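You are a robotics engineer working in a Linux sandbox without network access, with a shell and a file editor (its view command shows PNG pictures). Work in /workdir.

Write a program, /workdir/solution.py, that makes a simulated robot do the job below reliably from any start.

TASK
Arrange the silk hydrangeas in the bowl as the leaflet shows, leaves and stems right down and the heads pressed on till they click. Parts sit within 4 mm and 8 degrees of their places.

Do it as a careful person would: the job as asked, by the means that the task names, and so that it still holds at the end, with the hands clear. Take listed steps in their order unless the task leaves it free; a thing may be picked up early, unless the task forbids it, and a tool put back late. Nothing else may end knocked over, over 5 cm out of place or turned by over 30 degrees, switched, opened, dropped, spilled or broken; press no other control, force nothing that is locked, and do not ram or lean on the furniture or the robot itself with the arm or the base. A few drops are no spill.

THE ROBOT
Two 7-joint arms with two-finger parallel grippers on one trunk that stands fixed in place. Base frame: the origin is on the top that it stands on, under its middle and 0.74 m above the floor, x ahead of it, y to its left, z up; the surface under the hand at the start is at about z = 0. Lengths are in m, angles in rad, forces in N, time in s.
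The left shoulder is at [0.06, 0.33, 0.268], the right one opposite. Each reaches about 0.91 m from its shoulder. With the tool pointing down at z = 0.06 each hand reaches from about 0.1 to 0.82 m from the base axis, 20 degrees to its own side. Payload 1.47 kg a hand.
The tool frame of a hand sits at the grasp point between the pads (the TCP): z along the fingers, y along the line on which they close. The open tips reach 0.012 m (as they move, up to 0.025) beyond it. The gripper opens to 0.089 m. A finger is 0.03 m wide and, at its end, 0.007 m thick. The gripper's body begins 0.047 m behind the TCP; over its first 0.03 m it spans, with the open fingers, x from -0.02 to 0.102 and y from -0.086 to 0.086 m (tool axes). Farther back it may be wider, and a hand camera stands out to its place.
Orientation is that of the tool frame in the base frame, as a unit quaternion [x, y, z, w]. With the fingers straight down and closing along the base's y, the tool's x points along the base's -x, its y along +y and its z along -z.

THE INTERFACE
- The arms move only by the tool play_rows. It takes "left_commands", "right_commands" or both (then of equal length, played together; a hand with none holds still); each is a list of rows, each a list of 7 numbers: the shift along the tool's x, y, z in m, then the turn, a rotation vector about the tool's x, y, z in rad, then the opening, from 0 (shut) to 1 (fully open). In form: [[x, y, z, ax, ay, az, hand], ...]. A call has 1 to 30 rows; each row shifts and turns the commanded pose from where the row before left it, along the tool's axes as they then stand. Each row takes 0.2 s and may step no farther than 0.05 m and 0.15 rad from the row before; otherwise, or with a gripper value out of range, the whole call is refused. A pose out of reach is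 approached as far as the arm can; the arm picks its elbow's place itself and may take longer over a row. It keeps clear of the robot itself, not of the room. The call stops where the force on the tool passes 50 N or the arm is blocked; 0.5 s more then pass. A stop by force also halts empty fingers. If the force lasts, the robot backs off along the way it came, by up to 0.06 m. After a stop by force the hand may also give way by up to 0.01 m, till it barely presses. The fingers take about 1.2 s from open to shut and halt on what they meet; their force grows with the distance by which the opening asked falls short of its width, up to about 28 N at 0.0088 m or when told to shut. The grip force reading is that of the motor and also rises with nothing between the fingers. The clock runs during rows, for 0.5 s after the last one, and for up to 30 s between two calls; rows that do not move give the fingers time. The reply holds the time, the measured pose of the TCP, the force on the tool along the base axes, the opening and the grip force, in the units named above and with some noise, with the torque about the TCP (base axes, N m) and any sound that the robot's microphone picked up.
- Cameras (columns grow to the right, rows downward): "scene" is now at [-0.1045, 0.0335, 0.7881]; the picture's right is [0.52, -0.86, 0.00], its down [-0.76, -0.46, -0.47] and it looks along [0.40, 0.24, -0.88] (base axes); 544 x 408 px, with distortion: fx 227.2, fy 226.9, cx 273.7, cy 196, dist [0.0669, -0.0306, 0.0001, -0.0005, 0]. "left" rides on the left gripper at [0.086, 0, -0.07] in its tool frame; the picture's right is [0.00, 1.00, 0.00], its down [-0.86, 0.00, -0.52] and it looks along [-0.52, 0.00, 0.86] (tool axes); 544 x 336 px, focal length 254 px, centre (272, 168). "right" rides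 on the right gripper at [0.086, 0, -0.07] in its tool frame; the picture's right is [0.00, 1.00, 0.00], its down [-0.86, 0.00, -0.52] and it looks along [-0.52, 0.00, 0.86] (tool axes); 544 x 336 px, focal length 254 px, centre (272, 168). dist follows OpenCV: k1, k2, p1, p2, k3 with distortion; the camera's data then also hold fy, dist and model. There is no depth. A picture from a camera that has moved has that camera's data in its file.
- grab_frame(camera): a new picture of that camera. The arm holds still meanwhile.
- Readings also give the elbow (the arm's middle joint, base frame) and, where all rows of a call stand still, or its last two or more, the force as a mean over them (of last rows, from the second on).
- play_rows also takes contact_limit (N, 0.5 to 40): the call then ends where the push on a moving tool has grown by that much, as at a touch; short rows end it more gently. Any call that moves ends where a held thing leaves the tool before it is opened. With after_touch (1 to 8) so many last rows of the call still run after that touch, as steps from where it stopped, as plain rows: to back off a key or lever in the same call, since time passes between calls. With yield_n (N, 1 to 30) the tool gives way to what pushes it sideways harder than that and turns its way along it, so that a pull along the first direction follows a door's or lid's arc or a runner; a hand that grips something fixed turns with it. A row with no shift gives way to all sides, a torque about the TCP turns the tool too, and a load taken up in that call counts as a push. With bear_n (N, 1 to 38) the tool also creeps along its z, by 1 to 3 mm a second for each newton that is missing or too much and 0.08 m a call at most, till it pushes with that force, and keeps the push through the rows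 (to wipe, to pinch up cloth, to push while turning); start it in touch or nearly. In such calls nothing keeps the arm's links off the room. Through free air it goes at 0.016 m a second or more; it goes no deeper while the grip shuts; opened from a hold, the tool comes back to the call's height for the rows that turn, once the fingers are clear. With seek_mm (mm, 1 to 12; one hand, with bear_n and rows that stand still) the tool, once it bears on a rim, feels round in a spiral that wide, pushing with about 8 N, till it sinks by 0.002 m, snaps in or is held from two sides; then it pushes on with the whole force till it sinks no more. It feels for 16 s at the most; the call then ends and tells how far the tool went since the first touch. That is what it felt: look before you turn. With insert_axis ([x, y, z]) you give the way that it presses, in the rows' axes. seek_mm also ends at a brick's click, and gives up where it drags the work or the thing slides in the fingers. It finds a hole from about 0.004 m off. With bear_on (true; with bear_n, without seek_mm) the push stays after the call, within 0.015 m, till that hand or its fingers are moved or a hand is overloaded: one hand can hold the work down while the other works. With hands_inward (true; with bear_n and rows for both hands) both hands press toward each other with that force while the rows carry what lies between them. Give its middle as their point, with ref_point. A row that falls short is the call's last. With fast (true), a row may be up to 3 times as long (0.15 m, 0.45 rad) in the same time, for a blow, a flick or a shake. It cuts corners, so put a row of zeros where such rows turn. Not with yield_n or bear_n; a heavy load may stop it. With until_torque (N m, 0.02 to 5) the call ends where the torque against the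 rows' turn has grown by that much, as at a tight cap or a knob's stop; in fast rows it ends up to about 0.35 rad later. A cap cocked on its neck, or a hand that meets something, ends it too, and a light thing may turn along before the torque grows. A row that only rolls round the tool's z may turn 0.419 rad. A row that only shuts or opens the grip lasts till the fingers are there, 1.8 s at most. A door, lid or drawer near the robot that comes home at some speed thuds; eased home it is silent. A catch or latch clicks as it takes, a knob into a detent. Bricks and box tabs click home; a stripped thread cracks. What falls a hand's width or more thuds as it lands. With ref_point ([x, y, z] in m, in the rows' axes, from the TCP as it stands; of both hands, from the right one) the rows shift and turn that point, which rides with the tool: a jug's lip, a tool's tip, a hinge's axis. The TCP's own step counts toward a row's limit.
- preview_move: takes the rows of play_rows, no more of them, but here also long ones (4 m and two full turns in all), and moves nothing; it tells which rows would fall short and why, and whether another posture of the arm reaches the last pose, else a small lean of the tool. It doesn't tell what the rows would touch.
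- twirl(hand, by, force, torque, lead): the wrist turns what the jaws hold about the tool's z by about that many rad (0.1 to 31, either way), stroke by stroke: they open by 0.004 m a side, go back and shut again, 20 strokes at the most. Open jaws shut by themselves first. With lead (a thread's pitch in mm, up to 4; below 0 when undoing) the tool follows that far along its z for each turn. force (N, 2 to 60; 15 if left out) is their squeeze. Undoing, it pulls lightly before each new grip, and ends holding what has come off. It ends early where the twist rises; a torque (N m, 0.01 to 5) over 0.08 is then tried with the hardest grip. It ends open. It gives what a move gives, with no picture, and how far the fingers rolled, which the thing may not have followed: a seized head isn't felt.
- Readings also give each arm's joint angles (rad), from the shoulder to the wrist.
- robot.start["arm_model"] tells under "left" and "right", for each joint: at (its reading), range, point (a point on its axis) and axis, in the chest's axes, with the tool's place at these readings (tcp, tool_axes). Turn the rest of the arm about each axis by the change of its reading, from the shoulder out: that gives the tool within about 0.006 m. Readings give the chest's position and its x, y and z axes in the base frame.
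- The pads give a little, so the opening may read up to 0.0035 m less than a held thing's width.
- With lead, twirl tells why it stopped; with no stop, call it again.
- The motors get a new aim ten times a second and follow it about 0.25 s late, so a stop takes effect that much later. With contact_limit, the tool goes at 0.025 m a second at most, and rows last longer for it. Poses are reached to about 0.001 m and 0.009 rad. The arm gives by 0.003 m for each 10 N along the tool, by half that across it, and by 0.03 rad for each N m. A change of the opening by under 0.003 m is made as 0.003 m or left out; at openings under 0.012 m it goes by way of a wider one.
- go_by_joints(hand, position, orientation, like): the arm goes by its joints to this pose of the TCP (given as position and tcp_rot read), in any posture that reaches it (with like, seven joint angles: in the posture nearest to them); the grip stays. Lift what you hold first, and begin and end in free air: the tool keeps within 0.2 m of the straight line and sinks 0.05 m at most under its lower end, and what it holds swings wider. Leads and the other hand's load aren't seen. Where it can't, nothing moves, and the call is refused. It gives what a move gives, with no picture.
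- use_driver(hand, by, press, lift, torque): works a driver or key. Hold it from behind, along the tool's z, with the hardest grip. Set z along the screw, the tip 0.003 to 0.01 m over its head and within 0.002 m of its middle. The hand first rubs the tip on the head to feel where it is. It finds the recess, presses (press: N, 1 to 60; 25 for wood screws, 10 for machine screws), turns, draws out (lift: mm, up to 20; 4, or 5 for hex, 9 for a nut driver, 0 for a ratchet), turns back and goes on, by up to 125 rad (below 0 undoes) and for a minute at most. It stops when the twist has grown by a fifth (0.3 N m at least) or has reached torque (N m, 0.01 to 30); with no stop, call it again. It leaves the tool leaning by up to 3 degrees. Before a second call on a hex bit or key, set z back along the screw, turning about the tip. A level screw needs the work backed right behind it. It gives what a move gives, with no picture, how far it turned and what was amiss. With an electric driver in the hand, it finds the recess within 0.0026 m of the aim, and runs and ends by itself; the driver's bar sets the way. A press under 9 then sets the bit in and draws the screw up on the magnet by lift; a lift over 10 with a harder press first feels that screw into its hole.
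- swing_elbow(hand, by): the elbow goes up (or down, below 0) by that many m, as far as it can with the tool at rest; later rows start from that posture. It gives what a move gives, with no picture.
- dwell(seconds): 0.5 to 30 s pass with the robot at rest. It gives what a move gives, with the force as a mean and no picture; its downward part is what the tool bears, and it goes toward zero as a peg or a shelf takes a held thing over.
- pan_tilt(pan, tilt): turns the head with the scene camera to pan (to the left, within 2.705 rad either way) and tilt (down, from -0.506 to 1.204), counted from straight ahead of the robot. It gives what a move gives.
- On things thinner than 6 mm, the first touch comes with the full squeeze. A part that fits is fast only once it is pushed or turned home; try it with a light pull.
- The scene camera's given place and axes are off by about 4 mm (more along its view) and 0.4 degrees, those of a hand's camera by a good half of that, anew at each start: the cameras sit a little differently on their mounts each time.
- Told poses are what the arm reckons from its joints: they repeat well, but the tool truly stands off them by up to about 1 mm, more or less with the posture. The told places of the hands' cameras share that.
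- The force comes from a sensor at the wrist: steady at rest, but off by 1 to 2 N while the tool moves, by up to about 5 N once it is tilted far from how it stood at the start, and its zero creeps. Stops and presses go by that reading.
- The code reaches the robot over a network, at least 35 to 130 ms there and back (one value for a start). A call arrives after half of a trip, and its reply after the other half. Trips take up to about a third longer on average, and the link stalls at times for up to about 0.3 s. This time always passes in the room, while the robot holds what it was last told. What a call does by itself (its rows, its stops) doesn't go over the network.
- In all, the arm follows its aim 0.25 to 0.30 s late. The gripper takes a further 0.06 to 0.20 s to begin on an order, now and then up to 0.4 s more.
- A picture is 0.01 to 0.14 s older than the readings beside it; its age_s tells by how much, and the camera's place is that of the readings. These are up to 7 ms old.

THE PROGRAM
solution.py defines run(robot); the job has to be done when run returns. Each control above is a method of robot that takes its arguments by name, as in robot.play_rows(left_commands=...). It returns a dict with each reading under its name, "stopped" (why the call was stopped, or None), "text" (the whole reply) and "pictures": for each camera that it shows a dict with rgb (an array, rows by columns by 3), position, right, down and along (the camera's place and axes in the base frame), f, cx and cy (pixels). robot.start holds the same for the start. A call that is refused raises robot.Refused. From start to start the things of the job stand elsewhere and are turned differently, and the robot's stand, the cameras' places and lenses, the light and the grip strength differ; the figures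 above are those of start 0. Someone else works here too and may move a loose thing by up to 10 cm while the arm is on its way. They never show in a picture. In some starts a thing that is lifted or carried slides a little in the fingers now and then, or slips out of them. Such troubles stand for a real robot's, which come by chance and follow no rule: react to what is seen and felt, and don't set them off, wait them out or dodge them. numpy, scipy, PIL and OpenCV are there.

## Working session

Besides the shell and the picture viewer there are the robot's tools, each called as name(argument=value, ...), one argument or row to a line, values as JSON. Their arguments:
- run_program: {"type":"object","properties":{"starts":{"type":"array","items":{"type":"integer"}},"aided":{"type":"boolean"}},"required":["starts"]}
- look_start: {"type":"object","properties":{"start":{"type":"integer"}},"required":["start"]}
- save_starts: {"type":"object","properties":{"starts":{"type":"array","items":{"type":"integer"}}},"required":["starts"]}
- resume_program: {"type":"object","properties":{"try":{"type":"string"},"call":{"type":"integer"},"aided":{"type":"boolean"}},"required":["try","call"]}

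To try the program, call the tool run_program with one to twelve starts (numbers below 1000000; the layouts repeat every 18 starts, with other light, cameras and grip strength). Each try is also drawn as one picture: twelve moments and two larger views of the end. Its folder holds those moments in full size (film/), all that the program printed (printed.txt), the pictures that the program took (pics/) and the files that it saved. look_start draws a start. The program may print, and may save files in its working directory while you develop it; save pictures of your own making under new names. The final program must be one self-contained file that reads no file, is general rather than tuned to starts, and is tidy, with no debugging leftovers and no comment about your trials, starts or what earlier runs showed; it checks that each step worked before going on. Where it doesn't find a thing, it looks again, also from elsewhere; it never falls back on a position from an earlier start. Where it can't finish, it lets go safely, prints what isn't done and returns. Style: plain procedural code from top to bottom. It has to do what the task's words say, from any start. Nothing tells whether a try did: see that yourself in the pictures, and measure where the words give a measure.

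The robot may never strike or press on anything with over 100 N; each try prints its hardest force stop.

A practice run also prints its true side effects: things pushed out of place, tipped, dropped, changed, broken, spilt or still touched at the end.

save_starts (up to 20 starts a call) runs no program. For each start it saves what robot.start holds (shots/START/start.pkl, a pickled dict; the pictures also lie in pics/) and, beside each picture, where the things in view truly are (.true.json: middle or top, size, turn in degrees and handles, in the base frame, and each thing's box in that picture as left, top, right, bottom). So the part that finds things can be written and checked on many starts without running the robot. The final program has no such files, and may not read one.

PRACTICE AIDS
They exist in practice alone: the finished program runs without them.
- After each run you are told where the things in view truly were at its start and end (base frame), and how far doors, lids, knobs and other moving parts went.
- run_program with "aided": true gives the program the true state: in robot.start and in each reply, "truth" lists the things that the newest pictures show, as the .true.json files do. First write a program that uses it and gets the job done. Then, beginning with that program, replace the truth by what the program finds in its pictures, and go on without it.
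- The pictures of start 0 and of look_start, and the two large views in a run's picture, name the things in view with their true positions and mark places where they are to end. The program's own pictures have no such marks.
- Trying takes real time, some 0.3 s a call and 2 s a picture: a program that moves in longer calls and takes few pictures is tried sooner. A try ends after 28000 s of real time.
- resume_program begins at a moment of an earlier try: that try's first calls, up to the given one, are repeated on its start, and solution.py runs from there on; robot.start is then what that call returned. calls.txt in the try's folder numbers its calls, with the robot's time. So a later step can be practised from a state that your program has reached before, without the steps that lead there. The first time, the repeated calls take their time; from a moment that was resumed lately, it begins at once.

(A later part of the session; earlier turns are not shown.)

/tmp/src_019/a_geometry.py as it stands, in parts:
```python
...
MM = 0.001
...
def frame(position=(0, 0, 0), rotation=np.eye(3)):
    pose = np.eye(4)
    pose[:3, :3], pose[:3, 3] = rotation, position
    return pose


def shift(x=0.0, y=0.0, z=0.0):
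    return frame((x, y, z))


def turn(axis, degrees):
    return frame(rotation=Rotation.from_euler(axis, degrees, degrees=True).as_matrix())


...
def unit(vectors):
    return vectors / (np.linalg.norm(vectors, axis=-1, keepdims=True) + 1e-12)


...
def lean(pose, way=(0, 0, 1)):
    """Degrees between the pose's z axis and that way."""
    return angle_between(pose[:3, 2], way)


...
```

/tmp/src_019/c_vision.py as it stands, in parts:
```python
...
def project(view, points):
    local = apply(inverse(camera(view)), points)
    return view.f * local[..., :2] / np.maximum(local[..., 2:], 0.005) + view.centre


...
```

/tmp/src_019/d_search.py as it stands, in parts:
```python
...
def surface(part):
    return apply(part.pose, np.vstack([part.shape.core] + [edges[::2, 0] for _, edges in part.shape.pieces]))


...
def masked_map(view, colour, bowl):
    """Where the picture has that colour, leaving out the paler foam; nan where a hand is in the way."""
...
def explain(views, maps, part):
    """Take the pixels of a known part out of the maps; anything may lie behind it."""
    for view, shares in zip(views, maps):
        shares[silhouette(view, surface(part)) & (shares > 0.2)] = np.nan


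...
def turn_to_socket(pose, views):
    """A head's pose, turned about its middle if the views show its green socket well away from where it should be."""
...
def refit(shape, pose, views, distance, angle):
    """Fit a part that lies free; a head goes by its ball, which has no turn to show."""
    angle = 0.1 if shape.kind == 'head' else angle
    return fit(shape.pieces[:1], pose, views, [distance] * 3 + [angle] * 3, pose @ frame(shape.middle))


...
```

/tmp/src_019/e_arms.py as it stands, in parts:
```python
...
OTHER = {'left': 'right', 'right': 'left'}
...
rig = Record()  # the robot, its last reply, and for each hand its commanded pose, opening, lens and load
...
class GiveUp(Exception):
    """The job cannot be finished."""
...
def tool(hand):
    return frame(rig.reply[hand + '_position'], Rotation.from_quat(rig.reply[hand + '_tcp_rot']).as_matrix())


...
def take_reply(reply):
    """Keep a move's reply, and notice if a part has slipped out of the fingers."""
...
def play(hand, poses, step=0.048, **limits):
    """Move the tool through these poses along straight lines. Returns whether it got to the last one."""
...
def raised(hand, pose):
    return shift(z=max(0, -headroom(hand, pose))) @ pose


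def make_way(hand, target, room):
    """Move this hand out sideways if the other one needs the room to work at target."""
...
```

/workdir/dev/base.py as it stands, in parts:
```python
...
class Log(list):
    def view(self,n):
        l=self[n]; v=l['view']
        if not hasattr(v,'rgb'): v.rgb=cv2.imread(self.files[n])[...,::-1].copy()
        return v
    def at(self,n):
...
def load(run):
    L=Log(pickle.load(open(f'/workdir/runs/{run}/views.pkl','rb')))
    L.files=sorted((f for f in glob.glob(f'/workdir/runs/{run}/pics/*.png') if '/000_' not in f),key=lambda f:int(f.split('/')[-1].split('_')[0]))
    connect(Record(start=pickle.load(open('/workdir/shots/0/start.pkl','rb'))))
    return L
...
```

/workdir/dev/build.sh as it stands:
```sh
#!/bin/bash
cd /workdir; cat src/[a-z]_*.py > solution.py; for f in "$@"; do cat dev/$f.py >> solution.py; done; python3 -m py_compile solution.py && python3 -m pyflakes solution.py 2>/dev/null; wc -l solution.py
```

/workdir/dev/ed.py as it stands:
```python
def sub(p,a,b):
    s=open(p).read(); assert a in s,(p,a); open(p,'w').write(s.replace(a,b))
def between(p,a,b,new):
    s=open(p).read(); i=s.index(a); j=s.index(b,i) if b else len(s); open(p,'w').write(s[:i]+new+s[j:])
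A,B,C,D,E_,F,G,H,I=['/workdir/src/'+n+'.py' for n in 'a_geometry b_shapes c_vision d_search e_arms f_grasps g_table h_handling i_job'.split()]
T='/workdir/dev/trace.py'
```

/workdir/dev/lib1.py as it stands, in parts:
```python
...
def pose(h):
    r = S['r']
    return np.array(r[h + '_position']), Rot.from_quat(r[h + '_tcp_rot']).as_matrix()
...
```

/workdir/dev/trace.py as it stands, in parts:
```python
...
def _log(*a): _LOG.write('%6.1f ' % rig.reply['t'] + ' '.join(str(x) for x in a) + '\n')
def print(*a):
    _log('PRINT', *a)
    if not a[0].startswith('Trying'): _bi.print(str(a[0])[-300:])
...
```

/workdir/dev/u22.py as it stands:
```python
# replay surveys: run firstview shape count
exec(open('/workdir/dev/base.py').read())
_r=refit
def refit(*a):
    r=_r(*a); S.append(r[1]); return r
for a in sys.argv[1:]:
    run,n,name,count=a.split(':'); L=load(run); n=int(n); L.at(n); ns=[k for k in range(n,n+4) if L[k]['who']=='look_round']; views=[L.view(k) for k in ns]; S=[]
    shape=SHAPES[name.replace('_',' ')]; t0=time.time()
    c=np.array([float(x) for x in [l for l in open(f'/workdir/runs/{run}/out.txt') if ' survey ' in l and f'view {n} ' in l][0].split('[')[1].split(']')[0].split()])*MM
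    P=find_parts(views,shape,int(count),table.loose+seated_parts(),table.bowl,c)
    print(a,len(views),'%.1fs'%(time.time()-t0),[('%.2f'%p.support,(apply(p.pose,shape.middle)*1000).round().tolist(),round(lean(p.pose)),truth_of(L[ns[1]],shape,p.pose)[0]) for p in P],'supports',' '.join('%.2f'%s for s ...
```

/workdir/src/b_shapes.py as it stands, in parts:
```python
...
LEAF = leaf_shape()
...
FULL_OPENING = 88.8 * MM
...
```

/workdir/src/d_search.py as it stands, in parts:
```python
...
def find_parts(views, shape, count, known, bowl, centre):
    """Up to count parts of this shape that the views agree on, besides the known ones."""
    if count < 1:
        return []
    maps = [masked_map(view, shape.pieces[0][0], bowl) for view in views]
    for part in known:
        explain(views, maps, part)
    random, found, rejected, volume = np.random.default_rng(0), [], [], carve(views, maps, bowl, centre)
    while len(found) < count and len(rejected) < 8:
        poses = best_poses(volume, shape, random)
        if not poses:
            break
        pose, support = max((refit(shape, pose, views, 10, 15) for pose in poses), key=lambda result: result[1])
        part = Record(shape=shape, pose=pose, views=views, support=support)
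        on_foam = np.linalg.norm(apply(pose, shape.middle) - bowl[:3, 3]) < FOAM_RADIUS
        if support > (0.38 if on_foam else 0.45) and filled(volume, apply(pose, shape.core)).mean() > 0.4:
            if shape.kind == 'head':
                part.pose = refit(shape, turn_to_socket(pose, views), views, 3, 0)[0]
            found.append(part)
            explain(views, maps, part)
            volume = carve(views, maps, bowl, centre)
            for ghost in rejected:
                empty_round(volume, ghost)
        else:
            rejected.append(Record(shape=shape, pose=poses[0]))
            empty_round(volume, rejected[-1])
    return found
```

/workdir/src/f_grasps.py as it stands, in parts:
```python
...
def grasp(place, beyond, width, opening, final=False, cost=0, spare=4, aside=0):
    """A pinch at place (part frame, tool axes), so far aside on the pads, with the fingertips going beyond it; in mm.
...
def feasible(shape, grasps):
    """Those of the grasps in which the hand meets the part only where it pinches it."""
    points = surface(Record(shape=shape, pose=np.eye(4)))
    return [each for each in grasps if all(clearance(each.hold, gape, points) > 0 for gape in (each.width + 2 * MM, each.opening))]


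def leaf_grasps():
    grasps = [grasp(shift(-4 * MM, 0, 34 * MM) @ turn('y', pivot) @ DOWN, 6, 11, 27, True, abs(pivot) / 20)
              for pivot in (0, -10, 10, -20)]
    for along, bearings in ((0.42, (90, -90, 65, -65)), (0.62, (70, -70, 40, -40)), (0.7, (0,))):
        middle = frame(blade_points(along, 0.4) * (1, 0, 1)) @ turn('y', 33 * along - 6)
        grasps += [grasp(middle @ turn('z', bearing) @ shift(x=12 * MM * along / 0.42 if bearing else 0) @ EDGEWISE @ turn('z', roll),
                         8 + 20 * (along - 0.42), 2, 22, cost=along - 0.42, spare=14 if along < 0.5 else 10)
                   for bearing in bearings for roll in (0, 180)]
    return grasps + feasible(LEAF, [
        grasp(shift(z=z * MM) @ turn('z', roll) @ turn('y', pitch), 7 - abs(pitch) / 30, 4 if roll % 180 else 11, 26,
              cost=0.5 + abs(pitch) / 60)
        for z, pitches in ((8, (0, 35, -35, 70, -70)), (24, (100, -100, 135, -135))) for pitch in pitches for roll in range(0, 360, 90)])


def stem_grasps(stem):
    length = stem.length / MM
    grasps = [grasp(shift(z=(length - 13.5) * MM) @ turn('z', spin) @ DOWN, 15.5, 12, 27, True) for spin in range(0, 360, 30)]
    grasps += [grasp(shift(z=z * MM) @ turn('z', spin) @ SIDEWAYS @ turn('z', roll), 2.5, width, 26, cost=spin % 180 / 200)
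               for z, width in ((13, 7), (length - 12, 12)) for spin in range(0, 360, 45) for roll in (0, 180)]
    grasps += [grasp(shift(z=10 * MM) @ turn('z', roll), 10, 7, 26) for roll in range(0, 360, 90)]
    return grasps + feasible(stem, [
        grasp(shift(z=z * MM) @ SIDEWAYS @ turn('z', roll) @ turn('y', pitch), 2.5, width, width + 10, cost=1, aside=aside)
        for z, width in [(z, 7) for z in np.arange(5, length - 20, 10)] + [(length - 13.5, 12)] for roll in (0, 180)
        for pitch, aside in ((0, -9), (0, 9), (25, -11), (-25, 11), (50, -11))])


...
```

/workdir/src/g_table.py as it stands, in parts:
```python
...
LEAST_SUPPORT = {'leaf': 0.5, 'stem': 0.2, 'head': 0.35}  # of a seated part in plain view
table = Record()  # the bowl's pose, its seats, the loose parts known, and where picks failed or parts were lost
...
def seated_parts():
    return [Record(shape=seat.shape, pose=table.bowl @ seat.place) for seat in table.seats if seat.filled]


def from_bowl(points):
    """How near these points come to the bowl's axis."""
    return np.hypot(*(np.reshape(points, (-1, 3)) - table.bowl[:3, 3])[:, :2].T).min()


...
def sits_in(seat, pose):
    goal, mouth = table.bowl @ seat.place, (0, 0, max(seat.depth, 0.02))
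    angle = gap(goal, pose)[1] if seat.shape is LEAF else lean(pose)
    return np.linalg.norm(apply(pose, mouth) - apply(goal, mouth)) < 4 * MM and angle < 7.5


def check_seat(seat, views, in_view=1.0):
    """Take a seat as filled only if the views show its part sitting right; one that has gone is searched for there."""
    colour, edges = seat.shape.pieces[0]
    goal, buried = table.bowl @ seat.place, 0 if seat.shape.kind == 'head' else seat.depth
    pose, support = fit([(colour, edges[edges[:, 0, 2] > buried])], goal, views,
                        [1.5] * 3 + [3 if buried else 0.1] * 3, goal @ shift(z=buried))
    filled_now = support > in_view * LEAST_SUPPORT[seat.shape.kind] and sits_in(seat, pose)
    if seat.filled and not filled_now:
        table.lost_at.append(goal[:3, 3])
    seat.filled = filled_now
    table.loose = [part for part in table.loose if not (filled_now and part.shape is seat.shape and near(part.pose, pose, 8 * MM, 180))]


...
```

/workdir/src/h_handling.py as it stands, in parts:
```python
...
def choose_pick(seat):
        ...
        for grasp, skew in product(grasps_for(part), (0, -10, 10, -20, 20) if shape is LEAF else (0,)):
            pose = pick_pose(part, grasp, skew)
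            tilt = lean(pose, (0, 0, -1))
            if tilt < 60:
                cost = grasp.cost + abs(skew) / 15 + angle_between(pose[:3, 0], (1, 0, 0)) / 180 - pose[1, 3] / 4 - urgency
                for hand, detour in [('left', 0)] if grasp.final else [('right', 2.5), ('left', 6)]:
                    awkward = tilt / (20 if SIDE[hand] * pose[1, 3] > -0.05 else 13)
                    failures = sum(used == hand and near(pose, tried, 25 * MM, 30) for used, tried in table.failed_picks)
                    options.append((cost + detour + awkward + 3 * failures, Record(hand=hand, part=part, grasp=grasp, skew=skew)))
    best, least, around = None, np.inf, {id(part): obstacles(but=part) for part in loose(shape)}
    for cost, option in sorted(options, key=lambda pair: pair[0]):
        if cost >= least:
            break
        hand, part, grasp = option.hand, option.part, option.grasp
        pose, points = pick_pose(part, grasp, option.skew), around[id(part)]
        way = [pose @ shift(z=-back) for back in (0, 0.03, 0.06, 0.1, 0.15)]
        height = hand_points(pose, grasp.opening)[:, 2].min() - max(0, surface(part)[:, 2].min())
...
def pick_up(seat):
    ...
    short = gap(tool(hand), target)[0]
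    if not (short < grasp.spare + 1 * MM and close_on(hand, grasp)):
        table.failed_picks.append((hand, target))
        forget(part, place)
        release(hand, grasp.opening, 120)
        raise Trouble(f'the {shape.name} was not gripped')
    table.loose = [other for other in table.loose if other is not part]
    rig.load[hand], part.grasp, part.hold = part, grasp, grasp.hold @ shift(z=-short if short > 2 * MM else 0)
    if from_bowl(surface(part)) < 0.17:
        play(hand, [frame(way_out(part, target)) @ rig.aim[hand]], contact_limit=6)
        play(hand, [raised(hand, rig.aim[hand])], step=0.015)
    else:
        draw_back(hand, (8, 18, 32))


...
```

View /workdir/dev/v.png

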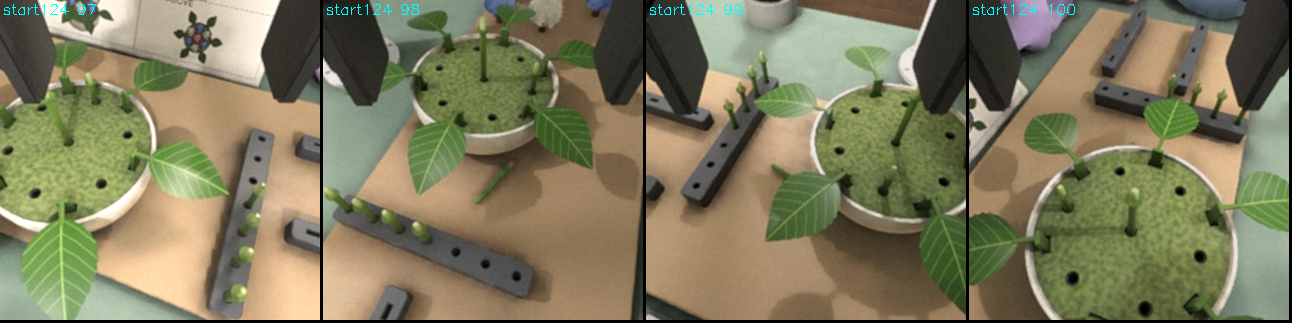

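```bash
cd /workdir; cat > /tmp/t2.py <<'E'
exec(open('/workdir/dev/base.py').read())
L=load('019_start111'); L.at(179); views=[L.view(k) for k in range(179,183)]
maps=[masked_map(v,'pink',table.bowl) for v in views]
p=np.array([[.298,.307,.154]])
for v,m in zip(views,maps):
    px=project(v,p)[0]; print(px, m[int(np.clip(px[1],0,335)),int(np.clip(px[0],0,543))])
for part in seated_parts(): explain(views,maps,part)
for v,m in zip(views,maps):
    px=project(v,p)[0]; print(px, m[int(np.clip(px[1],0,335)),int(np.clip(px[0],0,543))])
E
python3 /tmp/t2.py
```

```text
[282.7 222. ] 1.0
[251.5 228.2] 1.0
[259.9 248.6] 1.0
[288.7 244.2] 1.0
[282.7 222. ] 1.0
[251.5 228.2] 1.0
[259.9 248.6] nan
[288.7 244.2] nan
```

```bash
cd /workdir; python3 - <<'E'
exec(open('/workdir/dev/ed.py').read())
sub(D,"""    maps = [masked_map(view, shape.pieces[0][0], bowl) for view in views]
    for part in known:
        explain(views, maps, part)
""","""    colour = shape.pieces[0][0]
    maps = [masked_map(view, colour, bowl) for view in views]
    for part in known:
        if colour in dict(part.shape.pieces):
            explain(views, maps, part)
""")
E
python3 dev/u22.py 019_start111:179:pink_head:1 019_start111:191:pink_head:1;  awk '$1>=635 && $1<=660 || $1>=390 && $1<=417 || $1>=919 && $1<=1040' runs/019_start114/out.txt | cut -c1-150
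```

```text
019_start111:179:pink_head:1 4 0.4s [('0.69', [299.0, 308.0, 152.0], 103, array([ 0.8,  0.5, -1.8]))] supports 0.69 0.68 0.76
019_start111:191:pink_head:1 4 0.4s [('0.70', [299.0, 307.0, 152.0], 103, array([ 0.7, -0.3, -2. ]))] supports 0.70 0.74
 392.8 DROP short stem 1 0.7 [353.4 231.5 262. ]
 395.3 PRINT Trying again: the short stem slipped out of the left hand.
 405.8 foam 0.6136492490768433 [160. 524.  76.]
 405.8 CHECK_BOWL v83 [297.2 288.2  73.4] 0.14 []
 405.8 survey [357.9 290.9 262.1] view 83 cpu 19
 415.9    found short stem 0.46 [361.9 283.4  74.7] 88 ERR [ 2.1 -1.7 -4.5] tilt 88.4/88
 415.9    found blue head 0.71 [242.  503.2  48.1] 26 no truth
 415.9    found white head 0.72 [321.3 502.7  47.5] 45 no truth
 415.9 PICK short stem ('left', 92, 0, [362.0, 283.0, 75.0], 'tilt 2')
 635.8 DROP short stem 3 0.7 [253.1 267.4 262.9]
 638.3 PRINT Trying again: the short stem slipped out of the left hand.
 648.0 foam 0.6012634634971619 [160. 524.  76.]
 648.0    seat short stem True v128 0.27 [-0.8 -1.2  0.1 -4.4  1.9  0. ] ERR [ 4.1 15.1  1.4] tilt 0.0/88
 648.0 CHECK_BOWL v129 [297.2 288.2  73.4] 0.14 []
 648.0 survey [264.6 326.9 263.1] view 129 cpu 31
 658.6 PICK short stem ('left', 6, 0, [373.0, 99.0, 57.0], 'tilt 3')
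 919.9 DROP blue head 4 0.45 [340.8 473.9 236. ]
 923.0 PRINT Trying again: the blue head slipped out of the left hand.
 923.0 survey [312.5 421.6 235. ] view 184 cpu 43
 935.3    found blue head 0.78 [524.  505.7  33.7] 0 ERR [ 0.   0.7 -4.3] tilt 0.0/86
 935.3 PICK blue head ('left', 9, 0, [242.0, 503.0, 48.0], 'tilt 26')
 942.6    refit pick_up v188 1 0.75 [ 0.2  1.8 -0.   0.   0.  -0. ] no truth
 942.6    refit pick_up v188 5 0.68 [ 0.1  0.1 -0.   0.   0.   0. ] no truth
 948.0    close left True 50.7 27.3 [0.4 0.  0.1]
 957.8    hold inspect v191 3 0.23 [ 0.5 -0.4  1.4  0.   0.   0. ] no truth
 966.2    hold inspect v193 4 0.65 [-4.9  7.4  3.2 18.7 12.7 -0.7] no truth
 966.2   put_in [-30.0, 52.0, 30.0] yaw 32
 976.1    sink 7 high -7.0 False [0.4 0.3] [ 0.2 -0.5 -0.2] False
 977.4    seat short stem False v195 0.00 [0. 0. 0. 0. 0. 0.] ERR [ 1.1 16.1  1.4] tilt 0.0/88
 988.4 foam 0.6819026470184326 [168. 484.  88.]
 988.4 CHECK_BOWL v198 [297.2 288.2  73.4] 0.14 []
 988.4 PRINT Trying again: the blue head stopped -7 mm above its seat.
 988.4 SET_DOWN left
1000.0   play set_down left False {'contact_limit': 4} [ -1.    0.1 -24.8  -0.    0.   -0.1] [ 0.4 -0.2 -0.2] []
1003.2 survey [242.1 503.3  48.1] view 198 cpu 46
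1016.3    found short stem 0.38 [264.3 315.   77.1] 96 ERR [ 0.4  0.2 -0.9] tilt 95.6/88
1016.3    found blue head 0.85 [291.8 505.8  37.5] 157 no truth
1027.2 foam 0.6094043254852295 [164. 520.  80.]
1027.2 CHECK_BOWL v205 [297.2 288.2  73.4] 0.14 []
1027.2 survey [267.1 340.1  45.9] view 205 cpu 47
1037.0 PICK short stem None
1037.0 PRINT Trying again: there is no way to take the short stem.
```

```bash
cd /workdir; python3 - <<'E'
exec(open('/workdir/dev/ed.py').read())
sub(D,"""            if shape.kind == 'head':
                part.pose = refit(shape, turn_to_socket(pose, views), views, 3, 0)[0]
""","""            turned = turn_to_socket(pose, views) if shape.kind == 'head' else pose
            if lean(turned, pose[:3, 2]) > 60:  # a socket that is lower down does not show from above
                part.pose = refit(shape, turned, views, 3, 0)[0]
""")
sub(G,"""    filled_now = support > in_view * LEAST_SUPPORT[seat.shape.kind] and sits_in(seat, pose)
""","""    least = in_view * LEAST_SUPPORT[seat.shape.kind]
    filled_now = support > (least if seat.filled else max(least, 0.34)) and sits_in(seat, pose)
""")
sub(F,"6, 11, 27, True, abs(pivot) / 20)","6, 11, 27, True, abs(pivot) / 20, spare=7)")
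between(F,"    return grasps + feasible(LEAF, [","def stem_grasps","""    return grasps + feasible(LEAF, [
        grasp(shift(z=z * MM) @ turn('z', roll) @ turn('y', pitch), 7 - abs(pitch) / 30, width, width + 14,
              cost=0.5 + abs(pitch) / 60 + abs(aside) / 18, aside=aside)
        for z, pitches in ((8, (0, 20, -20, 40, -40, 70, -70)), (24, (100, -100, 135, -135))) for pitch in pitches
        for roll, width in ((0, 11), (90, 4), (180, 11), (270, 4)) for aside in ((0, -10, 10) if abs(pitch) < 50 else (0,))])


""")
sub(H,"awkward + 3 * failures","awkward + 5 * failures")
sub(H,"    if from_bowl(surface(part)) < 0.17:\n","    if from_bowl(surface(part)) < 0.17 and surface(part)[:, 2].min() < table.bowl[2, 3] - 0.02:\n")
E
python3 dev/mc.py 30 leafup leaf45 leaf90 stemboard| cut -c1-330
```

```text
leafup 29 of 30 worst 1.4s fails 131/213/2 | ok r5s3 r25s13 r12s6 r5s3 r21s50 l5s3 r25s13 r5s80 l5s25 r5s50 r5s25 r15s8 r39s50 r47s25 r5s25 l40s50
leaf45 28 of 30 worst 0.9s fails 107/259/5 143/135/4 | ok l47s22 l30s15 l37s18 l40s19 l57s50 l23s12 l18s9 l37s50 l18s25 l23s25 l31s15 l56s50 r54s49 l45s50 l40s25 l59s25
leaf90 22 of 30 worst 0.5s fails 166/184/0 122/109/5 144/212/5 145/135/4 143/135/4 148/164/2 119/131/5 115/40/2 | ok l16s8 l28s14 l21s11 l6s3 l6s3 l35s50 l12s20 l34s17 l6s3 l21s50 l6s3 l4s50 l6s3 l6s3 l21s11 l6s3
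stemboard 15 of 30 worst 1.3s fails 145/147/7 149/194/7 110/109/12 98/261/12 82/58/9 116/330/11 85/184/12 89/295/11 135/99/12 92/259/12 112/54/9 86/299/11 96/64/10 113/137/10 | ok r2s1 l2s25 l48s22 l2s25 l2s2 l2s25 r27s45 l48s22 l2s1 r27s25 l48s50 l48s25 r27s50 l2s3 l2s1
```

```bash
cd /workdir; cat > dev/x_leaf.py <<'E'

_TMAX = 1100
_inspect = inspect
_D = Record(rng=None, seen=[])
def inspect(hand, pose, sides):
    part = rig.load[hand]; kind = part.shape.kind
    if _D.rng is None:
        _D.rng = np.random.default_rng(int(rig.robot.start['pictures']['left']['rgb'].sum()))
        _D.plan = _D.rng.choice(6, 4, replace=False)
    index = sum(s.filled for s in table.seats if s.shape.kind == kind)
    if kind == 'leaf' and index in _D.plan and (kind, index) not in _D.seen:
        _D.seen.append((kind, index))
        share = _D.rng.choice([0, 0, 0.05, 0.1, 0.2, 0.3, 0.45, 0.7])
        start, end = rig.aim[hand], raised(hand, pose)
        if share:
            make_way(OTHER[hand], end, 0.25)
            play(hand, [frame(start[:3, 3] + share * (end - start)[:3, 3], start[:3, :3])])
        step = (rig.aim[hand][:3, :3].T @ unit((end - start)[:3, 3] * (1, 1, 0)) * (0.02 if share > 0.15 else 0)).tolist()
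        wide = (width(hand) + 12 * MM) / FULL_OPENING
        _log('DROP', part.shape.name, index, share, tool(hand)[:3, 3] * 1000)
        rig.reply = rig.robot.play_rows(**{hand + '_commands': [step + [0, 0, 0, wide]] * 3})
        take_reply(rig.robot.play_rows(**{hand + '_commands': [[0] * 7]}))
        rig.aim[hand] = tool(hand)
    return _inspect(hand, pose, sides)
_fill = fill
def fill(seats):
    _fill(seats)
    table.seats = seats
    raise GiveUp('leaves done')
E
dev/build.sh trace x_leaf
```

```text
1580 solution.py
```

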